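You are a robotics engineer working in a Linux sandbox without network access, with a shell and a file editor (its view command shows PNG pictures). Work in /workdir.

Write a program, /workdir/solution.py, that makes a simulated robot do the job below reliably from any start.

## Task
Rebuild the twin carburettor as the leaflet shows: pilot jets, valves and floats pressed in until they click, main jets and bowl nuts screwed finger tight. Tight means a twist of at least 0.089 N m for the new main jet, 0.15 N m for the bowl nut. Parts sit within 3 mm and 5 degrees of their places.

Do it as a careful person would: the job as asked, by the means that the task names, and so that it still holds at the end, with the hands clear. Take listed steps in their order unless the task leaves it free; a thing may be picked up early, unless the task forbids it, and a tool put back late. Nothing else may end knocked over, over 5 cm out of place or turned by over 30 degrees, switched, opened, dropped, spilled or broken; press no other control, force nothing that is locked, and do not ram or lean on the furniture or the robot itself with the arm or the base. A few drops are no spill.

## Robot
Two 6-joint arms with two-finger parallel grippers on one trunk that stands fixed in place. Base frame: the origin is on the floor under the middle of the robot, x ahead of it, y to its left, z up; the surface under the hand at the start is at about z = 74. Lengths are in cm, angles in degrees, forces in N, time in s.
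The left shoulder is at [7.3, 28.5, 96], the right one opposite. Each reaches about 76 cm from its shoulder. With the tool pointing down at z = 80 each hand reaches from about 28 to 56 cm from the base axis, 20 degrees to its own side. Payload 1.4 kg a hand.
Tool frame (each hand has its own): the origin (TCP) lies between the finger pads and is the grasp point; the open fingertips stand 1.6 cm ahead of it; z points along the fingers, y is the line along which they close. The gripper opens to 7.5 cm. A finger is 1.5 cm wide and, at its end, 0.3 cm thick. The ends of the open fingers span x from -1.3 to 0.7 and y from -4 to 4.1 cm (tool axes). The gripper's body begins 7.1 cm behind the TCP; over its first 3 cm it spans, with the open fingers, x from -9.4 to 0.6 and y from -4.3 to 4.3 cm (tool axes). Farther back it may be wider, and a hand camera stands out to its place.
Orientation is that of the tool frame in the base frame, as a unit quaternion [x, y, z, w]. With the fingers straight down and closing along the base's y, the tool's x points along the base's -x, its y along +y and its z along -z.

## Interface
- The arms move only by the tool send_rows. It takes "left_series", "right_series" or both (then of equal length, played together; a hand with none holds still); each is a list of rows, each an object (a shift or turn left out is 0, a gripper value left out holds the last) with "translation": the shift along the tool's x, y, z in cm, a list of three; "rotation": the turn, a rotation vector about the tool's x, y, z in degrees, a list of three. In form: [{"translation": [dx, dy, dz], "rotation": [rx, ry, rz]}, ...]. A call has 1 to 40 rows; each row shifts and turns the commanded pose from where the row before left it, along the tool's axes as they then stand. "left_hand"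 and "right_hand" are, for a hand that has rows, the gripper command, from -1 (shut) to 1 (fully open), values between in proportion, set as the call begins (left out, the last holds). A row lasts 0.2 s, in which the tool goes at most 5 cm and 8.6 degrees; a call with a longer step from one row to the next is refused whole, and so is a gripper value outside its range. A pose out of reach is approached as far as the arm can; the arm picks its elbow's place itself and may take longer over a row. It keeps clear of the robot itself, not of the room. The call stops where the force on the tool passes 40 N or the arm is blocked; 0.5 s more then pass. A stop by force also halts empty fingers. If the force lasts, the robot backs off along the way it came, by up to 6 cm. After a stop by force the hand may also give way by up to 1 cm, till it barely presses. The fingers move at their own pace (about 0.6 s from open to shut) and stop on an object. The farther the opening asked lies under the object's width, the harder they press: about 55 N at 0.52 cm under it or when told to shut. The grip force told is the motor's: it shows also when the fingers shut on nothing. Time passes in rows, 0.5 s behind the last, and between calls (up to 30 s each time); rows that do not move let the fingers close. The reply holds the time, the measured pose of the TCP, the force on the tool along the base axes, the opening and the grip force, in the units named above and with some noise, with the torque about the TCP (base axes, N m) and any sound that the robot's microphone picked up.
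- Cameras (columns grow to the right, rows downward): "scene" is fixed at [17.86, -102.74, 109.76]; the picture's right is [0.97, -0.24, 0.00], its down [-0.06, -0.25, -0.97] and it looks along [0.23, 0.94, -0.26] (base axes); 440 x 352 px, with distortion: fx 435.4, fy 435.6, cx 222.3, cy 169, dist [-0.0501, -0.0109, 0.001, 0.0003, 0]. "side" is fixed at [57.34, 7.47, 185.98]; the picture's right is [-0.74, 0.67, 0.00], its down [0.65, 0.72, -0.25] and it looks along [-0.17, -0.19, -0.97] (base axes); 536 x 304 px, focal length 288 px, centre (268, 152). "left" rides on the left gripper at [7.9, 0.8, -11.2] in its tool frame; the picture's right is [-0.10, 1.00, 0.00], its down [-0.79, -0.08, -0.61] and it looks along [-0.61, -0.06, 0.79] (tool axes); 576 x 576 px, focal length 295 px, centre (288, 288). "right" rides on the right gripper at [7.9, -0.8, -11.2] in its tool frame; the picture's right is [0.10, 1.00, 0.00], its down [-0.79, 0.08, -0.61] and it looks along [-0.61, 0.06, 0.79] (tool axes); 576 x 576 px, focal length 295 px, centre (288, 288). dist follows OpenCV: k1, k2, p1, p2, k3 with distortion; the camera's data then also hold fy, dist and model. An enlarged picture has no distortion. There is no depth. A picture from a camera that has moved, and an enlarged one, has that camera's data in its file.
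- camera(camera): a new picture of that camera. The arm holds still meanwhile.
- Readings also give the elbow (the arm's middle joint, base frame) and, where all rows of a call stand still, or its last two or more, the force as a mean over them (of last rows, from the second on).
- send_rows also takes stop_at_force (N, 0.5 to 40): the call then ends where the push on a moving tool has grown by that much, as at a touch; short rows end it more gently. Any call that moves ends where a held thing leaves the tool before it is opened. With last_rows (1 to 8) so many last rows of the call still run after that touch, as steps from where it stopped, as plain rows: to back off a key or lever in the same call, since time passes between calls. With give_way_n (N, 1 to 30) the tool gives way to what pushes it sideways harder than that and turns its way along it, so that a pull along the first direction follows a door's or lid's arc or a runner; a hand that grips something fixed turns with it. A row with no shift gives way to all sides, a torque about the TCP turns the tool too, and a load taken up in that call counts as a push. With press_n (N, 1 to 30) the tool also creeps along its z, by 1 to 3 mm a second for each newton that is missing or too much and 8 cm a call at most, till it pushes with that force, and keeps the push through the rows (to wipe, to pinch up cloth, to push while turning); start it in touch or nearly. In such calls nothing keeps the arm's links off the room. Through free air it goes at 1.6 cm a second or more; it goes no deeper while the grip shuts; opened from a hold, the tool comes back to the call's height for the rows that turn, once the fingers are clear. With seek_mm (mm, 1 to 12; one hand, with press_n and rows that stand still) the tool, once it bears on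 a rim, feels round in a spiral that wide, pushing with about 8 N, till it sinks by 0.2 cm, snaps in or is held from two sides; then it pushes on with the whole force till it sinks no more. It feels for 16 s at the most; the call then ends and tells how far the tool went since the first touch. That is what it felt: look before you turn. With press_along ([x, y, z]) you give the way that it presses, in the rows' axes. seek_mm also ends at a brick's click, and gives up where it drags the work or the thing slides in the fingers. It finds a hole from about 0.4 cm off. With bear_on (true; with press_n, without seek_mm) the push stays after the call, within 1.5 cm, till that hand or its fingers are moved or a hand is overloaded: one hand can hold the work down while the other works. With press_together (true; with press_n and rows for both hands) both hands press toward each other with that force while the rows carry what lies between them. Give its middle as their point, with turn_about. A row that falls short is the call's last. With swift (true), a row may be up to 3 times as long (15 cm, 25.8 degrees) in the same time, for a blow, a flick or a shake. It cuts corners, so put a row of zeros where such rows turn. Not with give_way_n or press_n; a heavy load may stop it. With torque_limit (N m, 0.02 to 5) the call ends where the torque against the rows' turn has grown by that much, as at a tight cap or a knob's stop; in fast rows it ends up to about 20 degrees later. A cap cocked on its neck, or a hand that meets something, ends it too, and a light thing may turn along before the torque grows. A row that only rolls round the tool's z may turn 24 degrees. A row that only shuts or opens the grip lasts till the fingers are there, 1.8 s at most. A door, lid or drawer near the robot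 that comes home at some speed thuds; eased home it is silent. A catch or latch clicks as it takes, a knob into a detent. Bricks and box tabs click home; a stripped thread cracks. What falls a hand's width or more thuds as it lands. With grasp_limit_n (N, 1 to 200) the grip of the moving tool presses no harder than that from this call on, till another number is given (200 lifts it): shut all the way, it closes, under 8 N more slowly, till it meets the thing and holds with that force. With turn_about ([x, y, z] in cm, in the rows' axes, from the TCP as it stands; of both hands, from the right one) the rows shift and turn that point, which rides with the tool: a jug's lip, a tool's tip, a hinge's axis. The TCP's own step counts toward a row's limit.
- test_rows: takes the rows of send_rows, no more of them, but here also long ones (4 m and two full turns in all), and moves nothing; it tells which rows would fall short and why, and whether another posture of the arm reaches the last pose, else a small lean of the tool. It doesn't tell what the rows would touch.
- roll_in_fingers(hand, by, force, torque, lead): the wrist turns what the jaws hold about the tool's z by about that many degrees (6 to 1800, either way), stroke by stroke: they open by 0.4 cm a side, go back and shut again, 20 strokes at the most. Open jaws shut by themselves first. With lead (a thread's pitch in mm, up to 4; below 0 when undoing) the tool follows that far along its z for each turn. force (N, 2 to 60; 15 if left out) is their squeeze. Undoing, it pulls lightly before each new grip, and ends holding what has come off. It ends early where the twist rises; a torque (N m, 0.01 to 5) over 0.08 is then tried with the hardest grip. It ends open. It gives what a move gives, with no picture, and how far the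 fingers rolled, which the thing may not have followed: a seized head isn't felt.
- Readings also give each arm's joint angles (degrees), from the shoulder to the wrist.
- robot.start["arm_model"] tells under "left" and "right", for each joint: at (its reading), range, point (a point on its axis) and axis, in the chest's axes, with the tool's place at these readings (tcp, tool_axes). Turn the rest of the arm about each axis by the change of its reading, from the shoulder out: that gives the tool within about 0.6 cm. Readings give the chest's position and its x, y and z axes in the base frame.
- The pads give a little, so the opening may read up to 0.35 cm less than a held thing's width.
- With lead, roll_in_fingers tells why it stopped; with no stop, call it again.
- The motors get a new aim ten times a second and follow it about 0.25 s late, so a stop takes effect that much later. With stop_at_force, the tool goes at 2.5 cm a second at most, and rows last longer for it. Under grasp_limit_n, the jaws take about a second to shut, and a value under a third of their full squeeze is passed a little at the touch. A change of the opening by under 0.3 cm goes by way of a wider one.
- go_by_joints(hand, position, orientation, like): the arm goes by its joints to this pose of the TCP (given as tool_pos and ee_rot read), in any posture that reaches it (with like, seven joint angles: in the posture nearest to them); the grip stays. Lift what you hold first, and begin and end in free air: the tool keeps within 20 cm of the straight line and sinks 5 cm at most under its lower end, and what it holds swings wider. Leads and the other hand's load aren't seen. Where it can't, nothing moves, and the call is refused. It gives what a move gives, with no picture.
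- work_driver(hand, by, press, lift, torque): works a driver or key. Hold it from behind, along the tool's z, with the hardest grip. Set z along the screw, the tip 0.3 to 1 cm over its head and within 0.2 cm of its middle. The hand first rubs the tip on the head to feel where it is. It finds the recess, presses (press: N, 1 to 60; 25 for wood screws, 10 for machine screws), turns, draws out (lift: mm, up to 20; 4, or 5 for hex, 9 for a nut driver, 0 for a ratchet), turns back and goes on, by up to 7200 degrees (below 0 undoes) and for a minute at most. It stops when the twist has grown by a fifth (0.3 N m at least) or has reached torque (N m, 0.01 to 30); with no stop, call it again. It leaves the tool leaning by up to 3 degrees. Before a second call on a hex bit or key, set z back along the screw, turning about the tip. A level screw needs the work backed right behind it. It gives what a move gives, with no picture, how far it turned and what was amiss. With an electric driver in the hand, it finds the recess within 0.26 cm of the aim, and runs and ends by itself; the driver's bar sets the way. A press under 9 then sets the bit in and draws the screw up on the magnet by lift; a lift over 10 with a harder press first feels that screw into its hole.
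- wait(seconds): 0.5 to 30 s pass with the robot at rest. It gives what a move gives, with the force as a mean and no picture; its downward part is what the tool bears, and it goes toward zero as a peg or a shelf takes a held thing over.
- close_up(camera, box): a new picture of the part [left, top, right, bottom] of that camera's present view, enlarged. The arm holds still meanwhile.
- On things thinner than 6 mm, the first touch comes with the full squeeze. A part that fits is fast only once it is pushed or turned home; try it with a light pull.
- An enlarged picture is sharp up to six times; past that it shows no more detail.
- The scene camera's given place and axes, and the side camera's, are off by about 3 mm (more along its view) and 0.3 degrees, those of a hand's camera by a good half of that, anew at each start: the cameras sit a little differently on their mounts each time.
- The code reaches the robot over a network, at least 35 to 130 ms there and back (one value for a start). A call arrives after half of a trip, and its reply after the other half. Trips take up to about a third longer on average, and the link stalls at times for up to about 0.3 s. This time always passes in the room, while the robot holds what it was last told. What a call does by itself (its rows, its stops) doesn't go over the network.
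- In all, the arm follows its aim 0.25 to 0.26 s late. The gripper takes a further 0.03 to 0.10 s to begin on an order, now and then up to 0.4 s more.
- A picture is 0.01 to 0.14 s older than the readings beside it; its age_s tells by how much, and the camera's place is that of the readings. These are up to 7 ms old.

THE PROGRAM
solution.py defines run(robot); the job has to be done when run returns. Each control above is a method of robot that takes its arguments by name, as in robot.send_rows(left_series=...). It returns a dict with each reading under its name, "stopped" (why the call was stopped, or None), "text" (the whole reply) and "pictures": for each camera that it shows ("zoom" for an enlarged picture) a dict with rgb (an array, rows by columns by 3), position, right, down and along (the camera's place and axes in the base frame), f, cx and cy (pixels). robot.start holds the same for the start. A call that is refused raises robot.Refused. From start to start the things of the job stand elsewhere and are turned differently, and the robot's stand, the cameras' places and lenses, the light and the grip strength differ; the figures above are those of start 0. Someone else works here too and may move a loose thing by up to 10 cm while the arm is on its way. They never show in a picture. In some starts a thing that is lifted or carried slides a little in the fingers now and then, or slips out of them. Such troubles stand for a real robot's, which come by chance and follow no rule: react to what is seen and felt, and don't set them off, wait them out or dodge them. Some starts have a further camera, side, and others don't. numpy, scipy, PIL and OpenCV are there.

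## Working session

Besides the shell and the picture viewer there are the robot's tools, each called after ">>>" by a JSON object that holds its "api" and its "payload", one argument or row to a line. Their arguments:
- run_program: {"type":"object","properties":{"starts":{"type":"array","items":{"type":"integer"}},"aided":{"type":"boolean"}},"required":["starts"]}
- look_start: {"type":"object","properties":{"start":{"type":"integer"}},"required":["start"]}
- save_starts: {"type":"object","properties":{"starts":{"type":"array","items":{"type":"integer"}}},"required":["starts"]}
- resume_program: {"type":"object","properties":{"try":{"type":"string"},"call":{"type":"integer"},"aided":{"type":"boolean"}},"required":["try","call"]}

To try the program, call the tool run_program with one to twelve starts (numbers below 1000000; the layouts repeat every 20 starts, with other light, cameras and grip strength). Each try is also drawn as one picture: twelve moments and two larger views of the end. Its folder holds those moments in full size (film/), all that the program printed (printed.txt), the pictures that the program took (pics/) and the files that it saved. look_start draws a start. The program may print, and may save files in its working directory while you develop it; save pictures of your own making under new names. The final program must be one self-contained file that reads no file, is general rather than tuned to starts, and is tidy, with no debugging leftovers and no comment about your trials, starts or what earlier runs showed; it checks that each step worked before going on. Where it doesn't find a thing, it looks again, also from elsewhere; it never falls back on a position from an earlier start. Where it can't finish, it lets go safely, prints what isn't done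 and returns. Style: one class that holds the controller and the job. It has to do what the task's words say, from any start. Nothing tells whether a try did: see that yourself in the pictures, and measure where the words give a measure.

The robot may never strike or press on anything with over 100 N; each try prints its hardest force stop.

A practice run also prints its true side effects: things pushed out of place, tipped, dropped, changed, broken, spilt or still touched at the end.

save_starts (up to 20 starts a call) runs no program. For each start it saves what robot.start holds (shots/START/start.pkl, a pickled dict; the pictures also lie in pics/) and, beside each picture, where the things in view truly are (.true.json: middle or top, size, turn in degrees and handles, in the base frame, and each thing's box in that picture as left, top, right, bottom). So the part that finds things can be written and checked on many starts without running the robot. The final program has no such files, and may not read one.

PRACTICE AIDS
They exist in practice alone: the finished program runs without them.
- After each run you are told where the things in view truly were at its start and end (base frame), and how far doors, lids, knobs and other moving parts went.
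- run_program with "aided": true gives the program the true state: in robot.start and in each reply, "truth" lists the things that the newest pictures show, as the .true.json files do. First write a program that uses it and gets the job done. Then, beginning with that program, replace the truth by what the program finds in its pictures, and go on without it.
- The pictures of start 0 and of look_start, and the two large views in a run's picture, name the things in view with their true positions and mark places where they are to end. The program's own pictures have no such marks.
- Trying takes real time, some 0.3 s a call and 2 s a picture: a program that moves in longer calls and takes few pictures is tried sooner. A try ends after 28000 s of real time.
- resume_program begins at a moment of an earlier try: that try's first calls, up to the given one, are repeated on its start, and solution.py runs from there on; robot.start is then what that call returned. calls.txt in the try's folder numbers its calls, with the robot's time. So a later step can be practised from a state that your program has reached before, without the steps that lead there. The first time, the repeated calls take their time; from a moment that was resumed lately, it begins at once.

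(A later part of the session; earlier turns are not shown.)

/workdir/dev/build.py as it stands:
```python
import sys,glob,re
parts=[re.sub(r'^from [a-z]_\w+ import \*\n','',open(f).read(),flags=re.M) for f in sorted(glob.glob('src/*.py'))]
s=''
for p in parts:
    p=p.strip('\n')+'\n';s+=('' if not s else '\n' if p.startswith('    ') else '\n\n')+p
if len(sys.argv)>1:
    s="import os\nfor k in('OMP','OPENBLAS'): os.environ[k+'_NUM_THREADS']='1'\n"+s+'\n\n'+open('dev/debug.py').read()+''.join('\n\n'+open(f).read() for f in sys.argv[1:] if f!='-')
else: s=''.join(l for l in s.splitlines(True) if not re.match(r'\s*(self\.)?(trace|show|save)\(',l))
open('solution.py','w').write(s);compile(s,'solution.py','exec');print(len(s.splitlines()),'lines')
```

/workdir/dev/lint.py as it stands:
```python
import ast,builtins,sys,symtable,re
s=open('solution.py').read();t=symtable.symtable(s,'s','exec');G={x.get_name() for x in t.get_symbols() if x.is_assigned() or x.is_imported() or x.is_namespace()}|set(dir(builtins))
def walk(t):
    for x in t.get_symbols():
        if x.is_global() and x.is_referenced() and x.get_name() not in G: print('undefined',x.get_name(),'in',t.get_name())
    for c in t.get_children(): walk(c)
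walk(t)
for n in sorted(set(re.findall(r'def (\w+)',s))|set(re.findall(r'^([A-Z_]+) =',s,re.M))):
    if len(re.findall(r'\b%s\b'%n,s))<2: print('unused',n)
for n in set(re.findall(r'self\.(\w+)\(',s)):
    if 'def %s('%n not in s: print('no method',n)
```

```bash
cd /workdir; cat src/i_handling.py
```

```text
    # ------------------------------------------------------------ keeping track of things

    def others(self, *apart):
        return [thing for thing in self.things if not any(thing is one for one in apart)]

    def loose(self, kind):
        return [thing for thing in self.things if thing.kind is kind and thing.chamber is None]

    def fitted(self, kind, chamber):
        return next((thing for thing in self.things if thing.kind is kind and thing.chamber == chamber), None)

    def lose(self, part, how):
        self.things = self.others(part)
        raise RuntimeError(f"the {part.kind.name} {how}")

    def seat_of(self, kind, chamber):
        return self.carb.pose @ CHAMBERS[chamber] @ kind.seat

    def own_seat(self, part):
        """The seat of a part that is in its chamber, turned about its axis as the part is."""
        return twisted_like(part.kind, self.seat_of(part.kind, part.chamber), part.pose)

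    def large_seated(self, *apart):
        """The large parts on the carburettor, and the shape of its chambers with them."""
        large = [thing for thing in self.others(*apart) if thing.chamber is not None and not thing.kind.lying]
        return large, assembly(tuple((thing.kind.name, thing.chamber) for thing in large))

    def move_carb(self, pose):
        change = pose @ inverse(self.carb.pose)
        self.carb.pose = pose
        for thing in self.things:
            if thing.chamber is not None:
                thing.pose = change @ thing.pose

    def search(self, wanted, attempt):
        """Looks over the bench for the things of the job, and then closely at doubtful spots for those still missing."""
        self.use(None)
        views = self.survey(min(attempt, 1))
        if self.carb is None:
            self.calibrate(views)
        self.show("survey", views)
        for view in views:
            prepare(view)
        self.things = [thing for thing in self.things
                       if thing.kind.seat is None and thing.kind is not TRAY or thing.pose[2, 3] > BENCH + RIM - 2]
        if self.carb:
            found = [one for one in find_large(Record(**{**vars(CARB), "shape": self.large_seated()[1]}), views, self.things[:1])
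                     if one.proof > 0.42 and one.pose[:3, 0] @ self.carb.pose[:3, 0] > 0]
            self.move_carb(max(found, key=lambda one: one.proof, default=self.carb).pose)
        spots = find_things(views, self.things)
        del views
        self.trace("FOUND", [kind.name for kind in missing(self.things)], np.round(spots[:8], 1).tolist())
        self.carb = next((thing for thing in self.things if thing.kind is CARB), None)
        if self.carb is None:
            raise RuntimeError("the carburettor is not to be seen")
        self.outdated = False
        ranks = [rank + 5 * sum(length(spot - old) < 1.5 for old in self.inspected) for rank, spot in enumerate(spots)]
        spots = [spots[i] for i in np.argsort(ranks)[:8 + 4 * attempt]]
        nooks = [apply(self.carb.pose @ at, (x, y, -0.3)) for at in CHAMBERS for x in (-1.7, 1.7) for y in (-2.2, 0, 2)]
        for count, spot in enumerate(spots[:8] + nooks * (attempt % 2) + spots[8:]):
            lacking = any(kind.lying and (count < 8 or kind is wanted) for kind in missing(self.things))
            if lacking and vacant(self.things, spot, 0.15):
                self.inspect(spot)
        self.save("search")

    def go_and_see(self, point, turned):
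        """Brings a hand's camera near the point; gives that arm, or None where there is no such place."""
        vantage = best_vantage(self.arms.values(), self.things, point, turned)
        if vantage:
            self.travel(self.use(vantage.hand), vantage.tool, 7.5)
        return vantage and self.arms[vantage.hand]

    def inspect(self, spot):
        """Looks at the spot from two sides, and takes note of a small part that stands or lies there."""
        views = [self.look(arm, spot, 9) for turned in (-45, 45) if (arm := self.go_and_see(spot, turned))]
        found = cross_check(find_resting(spot, views, self.things) + find_propped(spot, views, self.things), views, self.things)
        self.show("inspect", views, spot, found)
        admit(found, [], self.things, 0.56)
        self.inspected += [spot] if vacant(self.things, spot, 0.15) else []

    def locate(self, arm, part, radius):
        """Looks for a resting part within radius of where it is thought to be.

        Tells whether it is there, or None where that place is out of sight.
        """
        kind, middle = part.kind, middle_of(part)
        view, screens = self.look(arm, middle, kind.size + 2 * radius), screens_near(self.others(part), middle)
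        if not in_sight(kind, part.pose, view, screens):
            self.trace("out of sight")
            return None
        found = find_again(part, view, radius, screens)
        self.show("locate", view, looks(kind, part.pose), part.pose, found)
        if not proved(kind, found, view):
            return False
        part.pose, part.proof = squared(kind, found.pose), found.share
        return True

    def locate_boards(self, arm, point):
        """Measures the pose of a board that is close to the point."""
        for board in self.loose(TRAY):
            if clearance(TRAY.shape, board.pose, [point], 4) < 4 and (view := self.look(arm, point, 18)):
                found = fit(TRAY.shape, board.pose, [view], [0.3, 0.3, 0.1, 0.1, 0.1, 1], np.geomspace(0.6, 0.1, 6),
                            screens_near(self.others(board), point))
                self.show("board", view, TRAY.shape, board.pose, found)
                if found.share > 0.3:
                    board.pose = found.pose

    def locate_carb(self, arm, chamber, width, *unproved):
        """Measures the carburettor's pose from the edges of its chambers and of the large parts on them."""
        middle, (large, shape) = (self.carb.pose @ CHAMBERS[chamber])[:3, 3], self.large_seated(*unproved)
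        screens = screens_near(self.others(self.carb, arm.held, *large), middle)
        if arm.held:
            screens.append((arm.held.kind.shape, arm.tool @ arm.held.grip, 0.05))
        level = shift(*middle[:2], BENCH + RIM) @ turn("z", heading(self.carb.pose[:3, 0]))
        for reach, yaws, size in ((0.8, (0,), width), (3, range(-6, 7, 2), max(width, 24))):
            view = self.look(arm, middle, size)
            found = match(shape, [level @ turn("z", yaw) @ inverse(CHAMBERS[chamber]) for yaw in yaws], view, reach,
                          [0.3, 0.3, 0.2, 0.4, 0.4, 1], screens)
            self.show("carb", view, shape, self.carb.pose, found)
            if found.share > 0.4:
                self.move_carb(found.pose)
                return
        self.outdated = True
        raise RuntimeError("the carburettor is not where it was")

    def locate_held(self, arm):
        """Measures how the part lies in the fingers, unless other things hide it."""
        part, kind = arm.held, arm.held.kind
        middle = apply(arm.tool @ part.grip, kind.middle)
        screens = screens_near(self.others(part), middle)
        for radius, least in ((0.64, 0.5), (2.0, 0.4)) if arm.opening > part.width / 2 else ():
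            view = self.look(arm, middle, kind.size + 2 * radius + 0.3)
            if not in_sight(kind, view.tool @ part.grip, view, screens):
                return
            found = find_held(part, view, radius, screens)
            self.show("held", view, kind.shape, view.tool @ part.grip, found)
            if found.share > least and proved(kind, found, view):
                part.grip = twisted_like(kind, inverse(view.tool) @ found.pose, part.grip)
                return
        raise RuntimeError(f"the {kind.name} is not seen in the hand")

    # ------------------------------------------------------------ handling

    def travel(self, arm, goal, opening=None):
        poses = route(arm, eased(arm, goal), self.others(arm.held), max(arm.opening, opening or 0))
        self.send(arm, poses, opening, rest=2)

    def use(self, hand):
        """Parks the other arm and gives this one."""
        for arm in self.arms.values():
            parked = self.outlook(arm, *PARKED)
            if arm.hand != hand and length(arm.tool[:3, 3] - parked[:3, 3]) > 6:
                self.travel(arm, parked)
        return self.arms.get(hand)

    def arm_at_work(self):
        return min(self.arms.values(), key=lambda arm: length((arm.tool - self.carb.pose)[:3, 3]))

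    def settle(self, arm, goal, tolerance, depth=0.2):
        """Small moves until the pads or the held part's pins are within tolerance (cm) sideways and depth in height.

        Each move lands a little at random, so the demand is eased from one to the next.
        """
        marks, wound = marks_of(arm), np.zeros(6)
        for attempt in itertools.count():
            errors, ease = apply(goal, marks) - apply(arm.tool, marks), 0.015 * max(0, attempt - 1)
            if length(errors[:, :2]).max() < tolerance + ease and abs(errors[:, 2]).max() < depth + ease:
                self.trace("settled", attempt, errors[0])
                return
            if attempt > 12 or length((forward(arm.hand, arm.joints + wound) - arm.read)[:3, 3]) > 2:
                arm.command = arm.joints + wound
                self.trace("held up", attempt, errors[0], self.reading[arm.hand + "_contact_force"], np.degrees(wound))
                raise RuntimeError("something holds the hand up")
            aim = eased(arm, nudged(arm.tool, offset(arm.tool, goal) * (0.85 if attempt else 1)))
            self.send(arm, [aim], pace=0.6)
            wound += read_joints(arm.hand, arm.trim, aim, arm.swing) - arm.joints

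    def pick(self, arm, part, carry):
        """Takes the part up as planned; tells False where it has to be planned anew."""
        take, station, planned = carry.take, carry.start, part.pose
        hold = inverse(planned) @ take.tool
        clear = apply(planned, part.kind.shape.corners)[:, 2].max() - apply(take.tool, TIP)[:, 2].min() + 0.4
        self.travel(arm, raised(take.tool, station.lift), free_opening(station, take))
        there = self.locate(arm, part, 1.5)
        if there is None:
            raise RuntimeError(f"the {part.kind.name} is out of the hand's sight")
        if not there:
            self.lose(part, "is not where it was")
        if take.room < 0.5 and part.pose[2, 3] < BENCH + 2:
            self.locate_boards(arm, middle_of(part))
            station.scene = surroundings(self.others(part), middle_of(part), 28)
        if not alike(planned, part.pose, 0.7, 10) or room_at(station, take, part.pose @ hold) < min(0, take.room - 0.15):
            return False
        for height in (clear, 0.25):
            self.settle(arm, raised(part.pose @ hold, height), 0.1, 0.25)
        if self.locate(arm, part, 0.6) is False:
            raise RuntimeError(f"the {part.kind.name} is not seen between the fingers")
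        self.settle(arm, part.pose @ hold, 0.06, 0.08)
        if part.kind.lying:
            self.send(arm, [], take.width + 0.1 if arm.opening > take.width + 0.45 else None, rest=1)
            self.settle(arm, part.pose @ hold, 0.18, 0.15)
        if part.kind is GASKET and (short := apply(hold, TIP)[:, 2].min()) > -0.05:
            self.send(arm, [raised(part.pose @ hold, -0.1 - short)], pace=0.2, rest=2, load=1.5)
            self.trace("tips down", short, self.reading[arm.hand + "_contact_force"])
        self.grasp(arm, part, take.grip.width, part.kind.squeeze)
        self.send(arm, [raised(arm.tool, station.lift)], pace=0.8)
        return True

    def grasp(self, arm, part, width, force):
        """Shuts the fingers, which centre and straighten the part and turn a hexagon's flats to themselves."""
        grip = inverse(arm.tool) @ part.pose
        if part.kind.lying and abs(grip[1, 2]) < 0.7:
            grip = aimed(grip, unit(grip[:3, 2] * [1, 0, 1]))
            grip = grip @ turn("z", heading(grip[1]) - 90)
        aside = apply(grip, part.kind.middle)[1]
        grip[1, 3] -= aside if abs(aside) < width else 0
        part.grip, part.width = grip, width
        self.send(arm, [], 0, rest=1, grasp_limit_n=force)
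        self.trace("shut", arm.opening, self.reading[arm.hand + "_gripper_force"], apply(inverse(part.grip), PAD))
        if not 0.8 * width - 0.1 < arm.opening < min(1.2 * width, width + 0.4):
            self.send(arm, [], max(width, arm.opening) + 0.5, rest=1)
            raise RuntimeError(f"the fingers missed the {part.kind.name}")
        arm.held = part

    def let_go(self, arm, spare, lift):
        """Opens the fingers and draws them up. Where they jam, it tries other openings, and at last lifts the part out."""
        part, tool = arm.held, arm.tool
        part.pose = squared(part.kind, tool @ part.grip)
        for pull, less in ((0.5, 0), (1, 0.06), (1.5, -0.06)):
            self.send(arm, [], part.width + spare - less, rest=1, grasp_limit_n=30)
            self.send(arm, [raised(tool, lift)], pace=0.6, rest=1, load=-pull)
            self.trace("rose", arm.tool[:3, 3] - tool[:3, 3], arm.opening)
            if arm.tool[2, 3] > tool[2, 3] + 0.6 * lift:
                arm.held = None
                return
        self.send(arm, [tool], 0, pace=0.6, grasp_limit_n=part.kind.squeeze)
        if not part.kind.twist:
            part.chamber = None
            for pull in range(2, 15, 2):
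                if arm.tool[2, 3] < tool[2, 3] + 0.7:
                    self.send(arm, [raised(tool, 1)], pace=0.3, rest=1, load=-pull)
        raise RuntimeError(f"the fingers jam beside the {part.kind.name}")

    def bring(self, arm, station_at, pose):
        """Carries the held part until it hangs over the pose, however it lies or slides in the fingers."""
        part = arm.held
        for looked in range(5):
            station = station_at([arm], self.others(part), part.kind, pose, part)
            way = best_way(station, (arm.hand, 0))
            if way.cost == math.inf and looked:
                raise RuntimeError(f"the {part.kind.name} lies awkwardly in the fingers")
            if way.cost < math.inf:
                self.trace("bring", way.cost, way.room, np.degrees(backward(arm.hand, way.tool)).round())
                start, goal = arm.tool, raised(way.tool, station.lift)
                if not alike(start, goal, 0.6, 4):
                    self.travel(arm, goal)
                if looked and alike(start, goal, 1.2, 12):
                    return
            self.locate_held(arm)
        raise RuntimeError(f"the {part.kind.name} keeps sliding in the fingers")

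    def over(self, arm, pose, height):
        """The tool pose that holds the part that high over the pose, or over the nearest one that looks the same."""
        grip = arm.held.grip
        return raised(twisted_like(arm.held.kind, pose, arm.tool @ grip) @ inverse(grip), height)

    def height_over(self, arm, pose):
        pins = arm.held.kind.pins
        return float((apply(arm.tool @ arm.held.grip, pins) - apply(pose, pins))[:, 2].mean())

    def lower(self, arm, pose, height, most):
        """Lowers the held part step by step, bearing down with at most that many N; tells whether it got that low."""
        force = 0
        while (left := self.height_over(arm, pose)) > height and force <= most and not self.clicked:
            self.send(arm, [self.over(arm, pose, max(left - 0.45, height - 0.2))], pace=0.2, rest=1, load=force)
            self.trace("lower", force, self.rel(arm, pose))
            if self.height_over(arm, pose) > left - 0.15:
                force += 1.7
        return left <= height or self.clicked

    def put_down(self, arm, pose, by_feel=False):
        part, self.clicks[self.step] = arm.held, False
        if not by_feel:
            self.settle(arm, self.over(arm, pose, 0.6), 0.15)
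        self.lower(arm, pose, -3 if by_feel else -1.2, 2)
        self.send(arm, [arm.tool], pace=0.6)
        self.let_go(arm, 0.8, 3)
        if self.locate(arm, part, 1.2) is False:
            self.lose(part, "did not stay where it was put")

    def slide_away(self, board, part):
        """Takes the board by its rack, and slides it a little away from a part that no grip gets at."""
        move = best_slide(self.things, board, part)
        station = rest_station(self.arms.values(), self.others(board), TRAY, board.pose)
        way = cheapest_way(station)
        if way.cost == math.inf or self.board_slid:
            self.lose(part, "cannot be brought to its seat")
        arm = self.use(way.arm.hand)
        self.travel(arm, raised(way.tool, station.lift), free_opening(station, way))
        self.settle(arm, way.tool, 0.4, 0.5)
        self.send(arm, [], 0, rest=1, grasp_limit_n=25)
        self.board_slid = True
        self.attempt(lambda: self.send(arm, [shift(*move) @ arm.tool], pace=0.25))
        self.send(arm, [], way.width + 0.8, rest=1)
        self.send(arm, [raised(arm.tool, station.lift)], pace=0.8)
        board.pose = shift(*move) @ board.pose
        self.search(part.kind, 0)

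    # ------------------------------------------------------------ fitting

    def insert(self, arm, chamber):
        """Sets the held part into its seat or onto its thread, trying a little aside where it stands on a rim."""
        kind, self.clicks[self.step] = arm.held.kind, False
        self.locate_carb(arm, chamber, kind.outlook + 3)
        seat = self.seat_of(kind, chamber)
        self.settle(arm, self.over(arm, seat, self.height_over(arm, seat) - 0.3), 0.15, 0.5)
        asides = np.vstack([circle(0, 0, 2), circle(0.12, 0, 4)[[2, 0, 1, 3]], circle(0.22, 0, 6)])
        for aside in apply(turn("z", heading(arm.tool[:3, 1]) - 90), asides):
            self.settle(arm, self.over(arm, shift(*aside) @ self.seat_of(kind, chamber), kind.entry + 0.5), 0.12)
            self.locate_carb(arm, chamber, kind.outlook)
            seat = shift(*aside) @ self.seat_of(kind, chamber)
            self.settle(arm, self.over(arm, seat, kind.entry + 0.25), 0.05)
            self.trace("hover", self.rel(arm, seat))
            if self.lower(arm, seat, kind.entry - kind.sink, 3.5) and self.push_home(arm, seat):
                return
            self.send(arm, [raised(arm.tool, kind.entry + 0.9 - self.height_over(arm, seat))], pace=0.5, rest=1)
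            self.locate_held(arm)
        raise RuntimeError(f"the {kind.name} does not go in")

    def push_home(self, arm, seat):
        """Takes a part that has entered down to its stop, and tells whether it got there.

        One that has to click is pushed harder until it does, and again if it pops out as the hand eases off.
        """
        kind = arm.held.kind
        if kind is GASKET:
            self.lower(arm, seat, 0.4, 1)
        for kept in (0, 2.5, 4):
            for force in range(4, kind.push + 1, 3) if kind.push else () if kind is GASKET else (0, 3):
                self.send(arm, [self.over(arm, seat, kind.thread)], pace=0.3, rest=3, load=force)
                self.trace("press", force, self.rel(arm, seat))
                if self.clicked:
                    break
            clicked, down = self.clicked, self.height_over(arm, seat) + GIVE * kind.push < 0.3
            self.send(arm, [arm.tool], pace=0.5, load=kept)
            if self.clicked or not clicked:
                break
        return self.clicked or down or not kind.push

    def look_in_seat(self, arm, part):
        """Tells whether the part is seen in or near its seat, looking from elsewhere too until that is settled.

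        One that merely stands too high stays assigned to its chamber; one that is farther off counts as loose again.
        """
        kind, chamber, error, evidence, part.done = part.kind, part.chamber, None, 0, False
        top = apply(self.own_seat(part), (0, 0, kind.height + 0.05 if kind.lying else 4.5))
        for turned in (None, -45, 45, -75, 75):
            arm = arm if turned is None else self.go_and_see(top, turned)
            if arm:
                self.locate_carb(arm, chamber, kind.outlook + 3, part)
                part.pose = seat = self.own_seat(part)
                if self.locate(arm, part, 0.8) and part.pose[2, 3] > seat[2, 3] - 0.35:
                    error = offset(seat @ shift(*kind.middle), part.pose @ shift(*kind.middle))
                    self.trace("SEATED?", error)
                    in_place = length(error[:3]) < 0.3 and length(error[3:5]) < 5
                    evidence += (part.proof - 0.3) * (1 if in_place else -0.3)
                    if in_place and evidence > 0.22:
                        part.pose, part.done = seat, self.clicked or not kind.push
                        return True
        if error is None:
            self.things = self.others(part)
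            return False
        part.pose = nudged(self.own_seat(part) @ shift(*kind.middle), error) @ shift(*-kind.middle)
        part.chamber = chamber if length(error[:2]) < 0.3 and length(error[3:5]) < 8 else None
        self.clicks[kind.name, chamber] = False
        return True

    def check_seated(self, arm, part):
        if not self.look_in_seat(arm, part):
            raise RuntimeError(f"the {part.kind.name} is not seen in its place")
        if not part.done:
            raise RuntimeError(f"the {part.kind.name} is not home")

    def press_again(self, part):
        """Grips a part that stands too high in its seat and pushes it home once more; gives the arm that holds it."""
        kind = part.kind
        station = seat_station(self.arms.values(), self.others(part), kind, self.own_seat(part))
        way = cheapest_way(station)
        if way.cost == math.inf:
            raise RuntimeError(f"no hand has room to press the {kind.name}")
        arm, hold, proud = self.use(way.arm.hand), inverse(station.pose) @ way.tool, (part.pose - station.pose)[2, 3]
        self.travel(arm, raised(way.tool, station.lift), way.width + max(0.35, kind.release))
        for height, tolerance in ((0.9, 0.12), (0, 0.07)):
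            self.locate_carb(arm, part.chamber, kind.outlook + 3, part)
            self.settle(arm, raised(self.own_seat(part) @ hold, proud + height), tolerance, tolerance + 0.03)
        if not self.attempt(self.grasp, arm, part, way.width, kind.squeeze):
            self.lose(part, "is not felt in its seat")
        self.push_home(arm, self.own_seat(part))
        return arm

    def take_head(self, part):
        """Grips a part that stands on its thread, where the hand has the longest stroke before it."""
        kind, seat = part.kind, self.own_seat(part)
        part.pose = raised(seat, np.clip(part.pose[2, 3] - seat[2, 3], 0, kind.thread))
        plan = best_strokes(self.arms.values(), self.others(part), kind, part.pose)
        if plan.hand is None:
            raise RuntimeError(f"no hand has room to turn the {kind.name}")
        arm = self.use(plan.hand)
        self.travel(arm, raised(plan.tool, 1.6), kind.holds[0].width + 1.2)
        for height, tolerance in ((0.3, 0.15), (0, 0.07)):
            if not self.locate(arm, part, 0.6):
                raise RuntimeError(f"the {kind.name} is not seen on its thread")
            yaw = heading(arm.tool[:3, 1]) - 90 - heading(part.pose[:3, 0])
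            hold = hold_pose(kind, kind.holds[0], yaw - wrap(yaw, 60), plan.pitch)
            self.settle(arm, raised(part.pose @ hold, height), tolerance, tolerance + 0.03)
        self.grasp(arm, part, kind.holds[0].width, 50)
        return arm

    def stroke(self, arm):
        """Turns the held part clockwise as far as the arm can; tells by how much, and if it bore its full twist.

        The joints' friction sets the stop by torque off early, so the last degrees are made in steps, each read at rest.
        """
        twist, axis = arm.held.kind.twist, aimed(arm.tool @ arm.held.grip, UP)
        start, torques = self.over(arm, axis, 0), [0, 0, 0]
        span = spin_range(arm, start, axis, -1, surroundings(self.others(arm.held), axis[:3, 3], 25), arm.opening)
        self.send(arm, [start], load=2)
        turned = span
        if not self.send(arm, [spun(start, axis, -degrees) for degrees in range(5, span + 1, 5)], load=2, torque_limit=twist):
            turned = wrap(heading(start[:3, 1]) - heading(arm.tool[:3, 1]) - 90) + 90
            while turned < span and np.mean(torques[-3:]) < twist:
                turned += 3
                self.send(arm, [spun(start, axis, -turned)], rest=2, load=2)
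                torques.append(min(self.reading[arm.hand + "_ft_torque"][2], 1.25 * twist))
                self.trace("tighten", turned, self.reading[arm.hand + "_ft_torque"][2], arm.opening)
        self.trace("stroke", span, wrap(heading(start[:3, 1]) - heading(arm.tool[:3, 1]) - 90) + 90, self.rel(arm, self.seat_of(arm.held.kind, arm.held.chamber)))
        self.send(arm, [arm.tool])
        return turned, np.mean(torques[-3:]) >= twist

    def screw(self, arm):
        """Screws the held part, which stands on its thread, tight; gives the arm that made the last stroke.

        The threads take over two turns, so a part that is tight sooner has to prove so again in a fresh grip.
        """
        part, total, tight = arm.held, 0, False
        for _ in range(30):
            was_tight, (turned, tight) = tight, self.stroke(arm)
            total += turned
            self.let_go(arm, 1.2, 1.6)
            if tight and (was_tight or total > 900):
                return arm
            arm = self.take_head(part)
        raise RuntimeError(f"the {part.kind.name} does not get tight")
```

```bash
cd /workdir; cat src/j_job.py; cat dev/debug.py dev/x_slip.py dev/x_full.py dev/t_prop.py dev/smoke.py
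```

```text
    # ------------------------------------------------------------ the job

    def next_carry(self, kind, chamber):
        """The part to move next for this step, its carry, and whether that ends at the seat.

        Of two parts, each goes where it is the easier to bring, but one that has fallen on the carburettor goes first.
        Where no grip gets at either, room is made.
        """
        def chain(part, to, relays):
            return best_chain(self.arms.values(), self.others(part), part, self.seat_of(kind, to), relays)

        def trouble(part, to):
            return min(40, chain(part, to, 0).cost) + length((part.pose - self.seat_of(kind, to))[:3, 3]) / 20

        def low(part):
            return apply(part.pose, kind.cloud)[:, 2].max() < BENCH + RIM - 2

        parts = self.loose(kind)
        if len(parts) > 1:
            parts.sort(key=lambda part: (low(part), trouble(part, chamber) - trouble(part, 1 - chamber)))
        for part in parts:
            if carries := chain(part, chamber, 3).carries:
                self.show("plan", part, carries)
                return part, carries[0], len(carries) == 1
        obstacle = find_obstacle(self.arms.values(), self.others(part), part, self.seat_of(kind, chamber))
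        self.trace("OBSTACLE", obstacle and obstacle.kind.name)
        if obstacle and obstacle.kind is TRAY:
            self.slide_away(obstacle, part)
            raise RuntimeError(f"a board was in the way of the {kind.name}")
        carry = obstacle and best_removal(self.arms.values(), self.others(obstacle), obstacle, middle_of(part))
        if not carry:
            self.lose(part, "cannot be brought to its seat")
        return obstacle, carry, False

    def fetch(self, kind, chamber):
        """Brings a part of that kind over its seat; gives the arm that holds it."""
        for _ in range(8):
            part, carry, last = self.next_carry(kind, chamber)
            arm = self.use(carry.hand)
            if not self.pick(arm, part, carry):
                continue
            self.bring(arm, seat_station if last else rest_station, carry.end.pose)
            if last:
                return arm
            self.put_down(arm, carry.end.pose)
        raise RuntimeError(f"the {kind.name} does not get to its seat")

    def install(self, kind, chamber):
        part = self.fitted(kind, chamber)
        if part is None:
            arm = self.fetch(kind, chamber)
            part = arm.held
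            self.insert(arm, chamber)
            part.chamber = chamber
        elif kind.twist:
            arm = self.take_head(part)
        else:
            arm = None if self.clicked else self.press_again(part)
        if kind.twist:
            arm = self.screw(arm)
        elif arm:
            self.let_go(arm, kind.release, 3)
        self.check_seated(arm, part)
        if kind is VALVE:
            self.check_seated(self.arm_at_work(), self.fitted(TUBE, chamber))

    def free_hand(self, arm):
        """After a failure: draws the hand up, and sets what it still holds down on a free spot."""
        part = arm.held
        arm.mishaps.append(arm.tool)
        self.send(arm, [arm.tool], rest=8)
        if part and arm.opening < part.width / 2:
            arm.held, self.things = None, self.others(part) if part.chamber is None else self.things
        elif part and (part.chamber is not None or arm.opening > part.width):
            self.let_go(arm, part.kind.release, 2)
        self.send(arm, [forward(arm.hand, within_reach(arm.hand, raised(arm.tool, 3)))], pace=0.8)
        if arm.held:
            self.attempt(self.locate_held, arm)
            station, way = best_refuge(arm, self.others(part))
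            self.travel(arm, raised(way.tool, station.lift))
            self.put_down(arm, station.pose, by_feel=True)

    def free_hands(self):
        """Tells whether both hands could be emptied and drawn clear."""
        return all([any(self.attempt(self.free_hand, arm) for _ in range(3))
                    for arm in self.arms.values() if arm.held or arm.tool[2, 3] < BENCH + RIM + 8])

    def attempt(self, step, *arguments):
        """Tells whether the step worked out."""
        try:
            step(*arguments)
        except (RuntimeError, self.robot.Refused) as failure:
            print("Setback:", failure)
            self.trace("SETBACK", failure)
            return False
        return True

    def do_step(self, kind, chamber, attempt):
        """Installs a part. One that has been lost is looked for in its seat and then all over the bench."""
        def known():
            return sum(thing.kind is kind for thing in self.things)

        self.trace("=====", kind.name, chamber, attempt)
        self.step = kind.name, chamber
        if attempt and known() < 2 and not self.outdated and not self.fitted(kind, chamber):
            part = Record(kind=kind, pose=self.seat_of(kind, chamber), chamber=chamber)
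            self.things.append(part)
            self.look_in_seat(None, part)
            part.done &= not kind.twist
            if part.done:
                return
        if self.outdated or attempt % 3 == 2 or known() < (2 if attempt else chamber + 1):
            self.search(kind, attempt)
        if not self.loose(kind) and not self.fitted(kind, chamber):
            raise RuntimeError(f"no {kind.name} is to be seen")
        self.install(kind, chamber)
        self.save(kind, chamber)

    def steps_left(self):
        return [step for step in itertools.product(LEAFLET_ORDER, (0, 1)) if not getattr(self.fitted(*step), "done", False)]

    def rebuild(self):
        attempts = collections.Counter()
        while left := self.steps_left():
            kind, chamber = left[0]
            attempt = attempts[kind.name, chamber]
            attempts[kind.name, chamber] += 1
            if attempt == 10 or not (self.attempt(self.do_step, kind, chamber, attempt) or self.free_hands()):
                break
        if not any(arm.held for arm in self.arms.values()):
            self.attempt(self.use, None)
        print("Not done: " + ", ".join(f"{HANDS[chamber]} {kind.name}" for kind, chamber in left) if left
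              else "The carburettor is rebuilt.")


def run(robot):
    Rebuilder(robot).rebuild()
import pickle,time,sys,resource
cv2.setNumThreads(1)
np.set_printoptions(precision=2,suppress=True,linewidth=200)
def log(*a):
    if 'runs' in os.getcwd():
        with open('log.txt','a') as f: print(*a,file=f)
    else: print(*a)
def pack(v): return {**{k:x for k,x in vars(v).items() if k not in('rgb','cache','screens')},'jpg':cv2.imencode('.jpg',v.rgb[...,::-1],[cv2.IMWRITE_JPEG_QUALITY,96,cv2.IMWRITE_JPEG_SAMPLING_FACTOR,cv2.IMWRITE_JPEG_SAMPLING_FACTOR_444])[1]}
class Spy:
    def __init__(s,r,n=0):
        s.r=r;s.start=r.start;s.Refused=r.Refused;s.n=n;s.truth={};s.now=[];s.take(r.start);s.cmd={};s.fr=[];s.tag=None
        if n: s.start={**s.wait(seconds=.5),'pictures':pickle.load(open('/workdir/shots/0/start.pkl','rb'))['pictures']}
    def take(s,o):
        if o.get('truth'): s.now=o['truth']
        for t in o.get('truth') or []: s.truth[t['name'],tuple(np.round(t['centre']))]=t
    def __getattr__(s,name):
        def f(**k):
            o=getattr(s.r,name)(**k);s.n+=1;s.take(o)
            for h in HANDS:
                if h+'_tool_pos' not in o: continue
                rd=lambda o:np.r_[np.c_[Rotation.from_quat(o[h+'_ee_rot']).as_matrix(),o[h+'_tool_pos']],[[0,0,0,1]]]
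                c=s.cmd.get(h,rd(s.start))
                for row in k.get(h+'_series',[]): c=nudged(c,row['translation']+row['rotation'])
                s.cmd[h]=rd(o) if o.get('stopped') and h+'_series' in k else c
                if h+'_series' in k: s.fr.append((s.n,h,np.degrees(backward(h,s.cmd[h])),np.degrees(backward(h,rd(o))),len(k[h+'_series']),o[h+'_contact_force'],getattr(s,'tag',None)))
            extra=[l for l in o['text'].split('\n') if not l.startswith(('left','right','chest','clock','taken','head'))]
            extra=[l for l in extra if not l.startswith(('stopped','stops so'))]
            if os.path.exists('/workdir/STOP') or os.path.exists('STOP'): raise Exception('STOP')
            if (extra and name not in('close_up','camera')) or o.get('stopped'): log('   #',s.n,name,o.get('stopped'),extra)
            return o
        return f
NAMES={'emulsion tube':TUBE,'new pilot jet':PILOT,'float valve':VALVE,'new main jet':MAIN,'carburettor float':FLOAT,'bowl gasket':GASKET,'carburettor bowl':BOWL,'bowl nut':NUT,'twin carburettor':CARB}
def from_truth(truth):
    T=[Record(kind=STAND,pose=np.eye(4),chamber=None)]
    for t in truth:
        k=NAMES.get(t['name'])
        if k:
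            T.append(Record(kind=k,pose=shift(*t['centre'][:2],t['foot_top_z'][0])@turn('z',t['yaw'])@shift(0,-k.middle[1]),chamber=None))
            if k is GASKET and t['centre'][2]<78: T.append(Record(kind=TRAY,pose=T[-1].pose@shift(-5,-5.8,-1.8),chamber=None))
    return T
def overlay(v,items,size=400,crop=1.0):
    P=[outline(s,p,v,v.screens,most=500).pixels for s,p in items];A=np.vstack(P+[np.zeros((0,2))])
    lo,w=np.zeros(2),v.rgb.shape[1]
    if crop and len(A)>3: w=min(w,max(np.ptp(A,axis=0))*1.3*crop);lo=np.clip((A.min(0)+A.max(0))/2-w/2,0,v.rgb.shape[1]-w)
    k=size/w;im=cv2.warpAffine(v.rgb,np.array([[k,0,-k*lo[0]],[0,k,-k*lo[1]]]),(size,size),flags=cv2.INTER_CUBIC)
    for pts,c in zip(P,[(255,0,0),(0,255,0),(0,128,255)]*9):
        for p in (pts-lo)*k: cv2.circle(im,(int(round(p[0]*8)),int(round(p[1]*8))),4,c,-1,cv2.LINE_AA,3)
    return np.ascontiguousarray(im[::-1,::-1])
KINDS={k.name:k for k in LEAFLET_ORDER+(CARB,TRAY,LEAFLET,STAND)}
lean=lambda t:math.degrees(math.atan2(-t[2,0],-t[2,2]))
def plain(things): return [{**vars(t),'kind':t.kind.name} for t in things]
def unplain(L): return [Record(**{'propped':False,**t,'kind':KINDS[t['kind']]}) for t in L]
class Dev(Rebuilder):
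    def trace(s,*a): log('%d t%.0f'%(s.robot.n,s.reading['clock']),*[round(float(x),2) if isinstance(x,float) else x for x in a])
    def show(s,tag,*a):
        os.makedirs('v',exist_ok=True);n='v/%04d_%s'%(s.robot.n,tag)
        if tag=='plan':
            return s.trace('PLAN',middle_of(a[0]).round(1),'up %.2f'%a[0].pose[2,2],*['[%s %.0f/%.2f>%.0f/%.2f c%.0f @%s]'%(k.hand[0],lean(k.take.tool),k.take.room,lean(k.leave.tool),k.leave.room,k.cost,k.end.pose[:3,3].round(1)) for k in a[1]])
        if tag=='survey':
            if s.carb: pickle.dump(([pack(v) for v in a[0]],plain(s.things),list(s.robot.truth.values()),getattr(s,'drops',[])),open(n+'.p','wb'))
            return
        if tag=='inspect':
            pickle.dump(([pack(v) for v in a[0]],a[1],plain(s.things),s.robot.now),open(n+'.p','wb'))
            return s.trace('INSPECT',a[1].round(1),len(a[0]),*['%s %.2f %s %s;'%(t.kind.name,t.proof,middle_of(t).round(1),t.pose[:3,2].round(1)) for t in sorted(a[2],key=lambda t:-t.proof)[:3]])
        v,shape,before,f=a
        if v is None: return s.trace(tag,'NO VIEW')
        c=shift(*shape.points.mean(0));s.trace(tag,(f.pose@c-before@c)[:3,3],offset(before,f.pose)[3:].round(1),'share %.2f len %.1f'%(f.share,f.length))
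        cv2.imwrite(n+'.jpg',overlay(v,[(shape,f.pose)])[...,::-1]);pickle.dump((pack(v),before,f.pose,plain(s.things),s.step),open(n+'.p','wb'))
    def rel(s,arm,seat):
        P=arm.tool@arm.held.grip;h=heading(arm.tool[:3,1])-90;R=s.reading
        return '%s h %.2f tilt %.1f F %s Tz %s op %.2f'%(turn('z',-h)[:2,:3]@(P-seat)[:3,3],s.height_over(arm,seat),angle(P[:3,2],seat[:3,2]),R.get(arm.hand+'_mean force',R[arm.hand+'_contact_force']),R[arm.hand+'_ft_torque'][2],arm.opening)
    def attempt(s,step,*a):
        ok=super().attempt(step,*a)
        if not ok:
            os.makedirs('v',exist_ok=True);arm=min(s.arms.values(),key=lambda a:a.tool[2,3]);log('   at',arm.hand,apply(arm.tool,PAD).round(1),'lean %.0f'%lean(arm.tool),np.degrees(arm.joints).round(),'op',arm.opening)
            cv2.imwrite('v/%04d_fail.jpg'%s.robot.n,np.asarray(s.robot.camera(camera=arm.hand)['pictures'][arm.hand]['rgb'],np.uint8)[::-1,::-1,::-1])
        s.fails=getattr(s,'fails',0)+(not ok)
        if s.fails>=MAXFAILS: raise Exception('too many setbacks')
        return ok
    def survey(s,x):
        s.robot.truth={};return super().survey(x)
    def do_step(s,kind,ch,n):
        return super().do_step(kind,ch,n)
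    def save(s,name,ch=None):
        if ch is not None:
            s.done.append(s.step);s.trace('DONE',name.name,ch,'cpu %.0f'%time.process_time(),[(t['centre'],t['tilt']) for t in s.robot.now if NAMES.get(t['name']) is name]);name=name.name.replace(' ','')+str(ch)
        pickle.dump(dict(arms={h:vars(a) for h,a in s.arms.items()},things=plain(s.things),done=s.done),open('state_%04d_%s.p'%(s.robot.n,name),'wb'))
    def restore(s,f):
        d=pickle.load(open(f,'rb'));s.things=unplain(d['things']);s.carb=[t for t in s.things if t.kind is CARB][0];s.done=d['done']
        for t in s.things: t.done=getattr(t,'done',(t.kind.name,t.chamber) in s.done)
        for h,a in d['arms'].items(): s.arms[h]=Record(**{'lag':np.zeros(6),'mishaps':[],**a})
        s.note(s.reading)
def yaw_of(T): return heading(T[:3,1])-90
def START(): return int(os.getcwd().split('start')[-1].split('_')[0])
import traceback
RESUME=None;MAXFAILS=60;UNTIL=2100
L={'float valve':0,'float':2,'gasket':2,'bowl':2};SM={'emulsion tube':1,'pilot jet':1,'float valve':1}
PLANS={100:L,101:{'gasket':3,'bowl':3},102:L,105:{'float valve':0,'float':3,'gasket':3},109:L,107:SM,110:{'float valve':3},113:{'pilot jet':2,'emulsion tube':2},118:{'emulsion tube':0,'main jet':0,'gasket':0,'bowl':1,'bowl nut':3}}
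class Clumsy(Dev):
    def slip(s,arm,poses):
        s.left[s.step]-=1;s.send(arm,poses,arm.held.width+.8,rest=2);log('DROP',s.step,(inverse(s.seat_of(arm.held.kind,s.step[1]))@arm.tool@arm.held.grip)[:3,3]);s.send(arm,[],0,rest=2);s.bad=0
        raise RuntimeError('dropped on purpose')
    def due(s,arm):
        return arm.held and arm.held.chamber is None and arm.held.kind.name==s.step[0] and s.left.setdefault(s.step,s.plan[s.step[0]])>0 and s.going
    def bring(s,arm,at,pose):
        s.going=at is seat_station;s.when=s.rnd.uniform(.45,1.2)
        try: super().bring(arm,at,pose)
        except: s.going=False;raise
    def travel(s,arm,goal,opening=None):
        if s.due(arm) and s.when<1.05:
            R=route(arm,eased(arm,goal),s.others(arm.held),arm.opening);k=min(len(R)-1,int(len(R)*s.when));s.send(arm,R[:k]);s.slip(arm,R[k:k+1])
        super().travel(arm,goal,opening)
    def lower(s,arm,*a):
        if s.due(arm): s.going=False;s.slip(arm,[])
        return super().lower(arm,*a)
    def steps_left(s): return [x for x in super().steps_left() if x[0].name in s.plan and (x[0].name,x[1]) not in s.skipped]
    def do_step(s,kind,ch,n):
        if s.reading['clock']>UNTIL: raise Exception('too late')
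        s.bad=s.bad+1 if n else 0
        if s.bad>3: log('GIVE UP',kind.name,ch);s.skipped+=[(kind.name,0),(kind.name,1)];return
        return super().do_step(kind,ch,s.bad)
def run(robot):
    s=Clumsy(Spy(robot,int(RESUME.split('state_')[1][:4]) if RESUME else 0));s.done=[];s.plan=PLANS[START()];s.left={};s.skipped=[];s.going=False;s.bad=0;s.rnd=np.random.default_rng(START())
    try:
        if RESUME: s.restore(RESUME)
        s.rebuild()
    except Exception: log('CRASH',traceback.format_exc())
    s.trace('END',len(set(s.done)),'cpu',time.process_time(),'mem',resource.getrusage(0).ru_maxrss//1024)
_print=print
def print(*a,**k):
    if k or a[0]!='Setback:': _print(*a,**k)
import traceback
RESUME=None;MAXFAILS=7;UNTIL=2700
TESTS={69:('bowl',(105,)),78:('float',(90,180)),85:('pilot jet',0),87:('main jet',0),92:('bowl',(105,))}
class Clumsy(Dev):
    def insert(s,arm,ch):
        if s.test and s.step==(s.test[0],1):
            s.test=None;s.send(arm,[shift(*s.carb.pose[:3,0]*1.7)@arm.tool]);s.send(arm,[],arm.held.width+1,rest=2);s.send(arm,[],0,rest=2);raise RuntimeError('dropped on purpose')
        super().insert(arm,ch)
    def do_step(s,kind,ch,n):
        if s.reading['clock']>UNTIL and n: raise Exception('too late')
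        if s.test and s.test[1] and (kind.name,ch)==(s.test[0],1):
            s.step=(kind.name,ch);degs=s.test[1];s.test=None;part=s.loose(kind)[0]
            for deg in degs:
                old=kind.tips;kind.tips=(deg,);P=[p for p in free_poses(kind,s.others(part),True) if p[2,2]<.9];kind.tips=old
                a=rest_station(s.arms.values(),s.others(part),kind,part.pose);c=None
                for p in P: c=best_carry(a,rest_station(s.arms.values(),s.others(part),kind,p),c.cost if c else 150) or c
                s.show('plan',part,[c]);arm=s.use(c.hand);s.pick(arm,part,c);s.bring(arm,rest_station,c.end.pose);s.put_down(arm,c.end.pose)
            s.lose(part,'overturned on purpose')
        return super().do_step(kind,ch,n)
def run(robot):
    s=Clumsy(Spy(robot,int(RESUME.split('state_')[1][:4]) if RESUME else 0));s.done=[];s.test=TESTS.get(START())
    try:
        if RESUME: s.restore(RESUME)
        s.rebuild()
    except Exception: log('CRASH',traceback.format_exc())
    s.trace('END',len(set(s.done)),'cpu',time.process_time(),'mem',resource.getrusage(0).ru_maxrss//1024)
exec(open('/workdir/dev/off.py').read())
ims=[]
for a in sys.argv[1:]:
    r,s,n=a.split(':')
    for f in sorted(glob.glob('/workdir/runs/%s_start%s/v/%s_inspect.p'%(r,s,n if '*' in n else '%04d'%int(n)))):
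        V,spot,T,now=pickle.load(open(f,'rb'));V=[unpack(v) for v in V];T=unplain(T);t=time.process_time()
        F=sorted(cross_check(find_propped(spot,V,T),V,T),key=lambda o:-o.proof)
        near=[(x['name'][-5:],x['centre'],x['tilt']) for x in now if x['name'] in NAMES and NAMES[x['name']].lying and length(np.array(x['centre'])-spot)<3.2]
        if F and F[0].proof>.45 or '*' not in n:
            print(f[14:-10],spot.round(1),'%.1fs'%(time.process_time()-t),near,*['%s %.2f %s %.0f;'%(o.kind.name[-5:],o.proof,middle_of(o).round(1),angle(UP,o.pose[:3,2])) for o in F[:2]],flush=True)
            if F: ims+=[label(draw(v,[(looks(F[0].kind,F[0].pose),F[0].pose)],260,2),'%s %.2f'%(f[23:-10],F[0].proof)) for v in V]
if ims: sheet(ims[:48],6,os.environ.get('OUT','/workdir/pics/m.jpg'))
# offline smoke test: fake robot that follows its rows; survey replaced by a saved one, fits accept the expected pose
exec(open('/workdir/dev/off.py').read())
S=int(sys.argv[1]);MAXFAILS=3;JOINT_DRAG=JOINT_DRAG*0;dragged=lambda *a:np.zeros(6)
class Fake:
    class Refused(Exception): pass
    def __init__(s):
        s.start=pickle.load(open('/workdir/shots/%d/start.pkl'%S,'rb'));s.start.pop('truth',0);s.o={k:v for k,v in s.start.items() if k!='pictures'};s.turned=0
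    def send_rows(s,**k):
        o=dict(s.o,stopped=None,text='')
        for h in HANDS:
            if h+'_series' not in k: continue
            T=shift(*o[h+'_tool_pos']);T[:3,:3]=Rotation.from_quat(o[h+'_ee_rot']).as_matrix();arm=R.arms[h]
            for r in k[h+'_series']: T=nudged(T,r['translation']+r['rotation'])
            if arm.held and arm.held.chamber is None:
                P=true_tool(h,arm.trim,backward(h,T),arm.swing)@arm.held.grip;low=apply(P,arm.held.kind.cloud)[:,2].min()-floor_at(R.things,P[:3,3])
                if low<0 and T[2,3]<o[h+'_tool_pos'][2]: T=raised(T,-low)
            o[h+'_tool_pos'],o[h+'_ee_rot']=T[:3,3],Rotation.from_matrix(T[:3,:3]).as_quat()
            if h+'_hand' in k: o[h+'_opening']=max((k[h+'_hand']+1)*3.75,getattr(s,'width',0)-.1)
            if arm.held and arm.held.kind.push and len(k[h+'_series'])>3 and not any(k[h+'_series'][-3]['translation']): o['text']='heard: snap'
            o[h+'_ft_torque']=[0,0,1]
            if 'torque_limit' in k:
                s.turned+=1
                if s.turned%4>1: o.update({'stopped':'torque grew',h+'_tool_pos':s.o[h+'_tool_pos'],h+'_ee_rot':s.o[h+'_ee_rot']})
        s.o=o;return o
    def close_up(s,camera,box): raise Exception('no pictures')
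class Smoke(Dev):
    def trace(s,*a):
        if a[0] in('SETBACK','FOUND') or len(sys.argv)>2: print(*a)
    def show(s,tag,*a):
        if tag=='plan': print(a[0].kind.name[:8],*['[%s %.0f/%.2f>%.0f/%.2f c%.0f]'%(k.hand[0],lean(k.take.tool),k.take.room,lean(k.leave.tool),k.leave.room,k.cost) for k in a[1]],end='; ',flush=True)
    def save(s,*a): pass
    def survey(s,x): return survey(S).views
    def look(s,arm,point,width):
        v=s.placed(Record(hand=arm.hand,rgb=np.zeros((576,576,3),np.uint8)+np.uint8([9,99,9]),f=295,cache={},swing=arm.swing,centre=np.array([288,288]),opening=arm.opening,joints=arm.joints));return v
    def inspect(s,spot):
        for n,p in pickle.load(open('/workdir/dev/found/all%d.p'%S,'rb'))[0]:
            if KINDS[n].lying and p[2,2]<.7: admit([Record(kind=KINDS[n],pose=p,chamber=None,done=False,proof=1)],[],s.things,.5)
def match(shape,poses,*a): return Record(pose=poses[0],share=.7,length=99)
def find_held(part,view,*a): return Record(pose=view.tool@part.grip,share=.7,length=99)
def log(*a): pass
R=Smoke(Spy(Fake()));R.done=[];g=R.grasp
def grasp(arm,part,w,f): R.robot.r.width=w;g(arm,part,w,f)
R.grasp=grasp;R.rebuild();print(S,R.robot.n,'calls',time.process_time())
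```

```bash
cd /workdir; cat dev/off.py | head -50; ls runs/03[789]*/v/*inspect.p | awk -F/ '{print $2}' | uniq -c; python dev/build.py dev/x_slip.py; python dev/lint.py
```

```text
import os,sys,glob
for k in('OMP','OPENBLAS'): os.environ[k+'_NUM_THREADS']='1'
import re
_s=''
for _f in sorted(glob.glob('/workdir/src/*.py')): _s+=re.sub(r'^from [a-z]_\w+ import \*\n','',open(_f).read(),flags=re.M)+'\n'
_s+=open('/workdir/dev/debug.py').read();open('/tmp/all_%d.py'%os.getpid(),'w').write(_s);exec(compile(_s,'/tmp/all_%d.py'%os.getpid(),'exec'))
def unpack(d):
    v=Record(**d);v.rgb=np.ascontiguousarray(cv2.imdecode(v.jpg,1)[...,::-1]);v.cache={};v.screens=[(hand_shape(round(v.opening,1)),v.tool,.05)];return v
def survey(s):
    d=pickle.load(open(sorted(glob.glob(f'/workdir/runs/*_start{s}/survey.p'))[-1],'rb'));d['views']=[unpack(v) for v in d['views']];return Record(**d)
def draw(v,items,size=576,crop=False):
    P=[outline(s,p,v,[*v.screens,*[(a,b,-.03) for a,b in items if b is not p]],most=700).pixels for s,p in items];A=np.vstack(P+[np.zeros((0,2))])
    lo,w=np.zeros(2),v.rgb.shape[1]
    if crop and len(A)>3: w=max(np.ptp(A,axis=0))*1.25*crop;lo=(A.min(0)+A.max(0))/2-w/2
    k=size/w;im=cv2.warpAffine(v.rgb,np.array([[k,0,-k*lo[0]],[0,k,-k*lo[1]]]),(size,size),flags=cv2.INTER_CUBIC)
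    for pts,c in zip(P,[(255,0,0),(0,255,0),(0,128,255),(255,0,255),(0,255,255)]*9):
        for p in (pts-lo)*k: cv2.circle(im,(int(round(p[0]*8)),int(round(p[1]*8))),5,c,-1,cv2.LINE_AA,3)
    return np.ascontiguousarray(im[::-1,::-1])
def label(im,t): cv2.putText(im,str(t),(3,14),0,.45,(0,0,0),3);cv2.putText(im,str(t),(3,14),0,.45,(255,255,0),1);return im
def sheet(ims,cols,out='/workdir/pics/m.jpg'):
    ims=list(ims);ims+=[ims[0]*0]*(-len(ims)%cols)
    cv2.imwrite(out,np.vstack([np.hstack(ims[i:i+cols]) for i in range(0,len(ims),cols)])[...,::-1],[cv2.IMWRITE_JPEG_QUALITY,90])
     28 037_start63
      7 037_start64
     28 037_start66
     64 037_start67
      1 037_start69
     48 037_start72
     97 037_start77
      1 037_start78
     22 038_start63
      4 038_start64
     18 038_start85
     19 038_start87
    132 038_start92
      1 038_start97
      7 039_start107
     95 039_start110
     81 039_start113
     14 039_start118
2452 lines
unused __getattr__
unused from_truth
unused yaw_of
```

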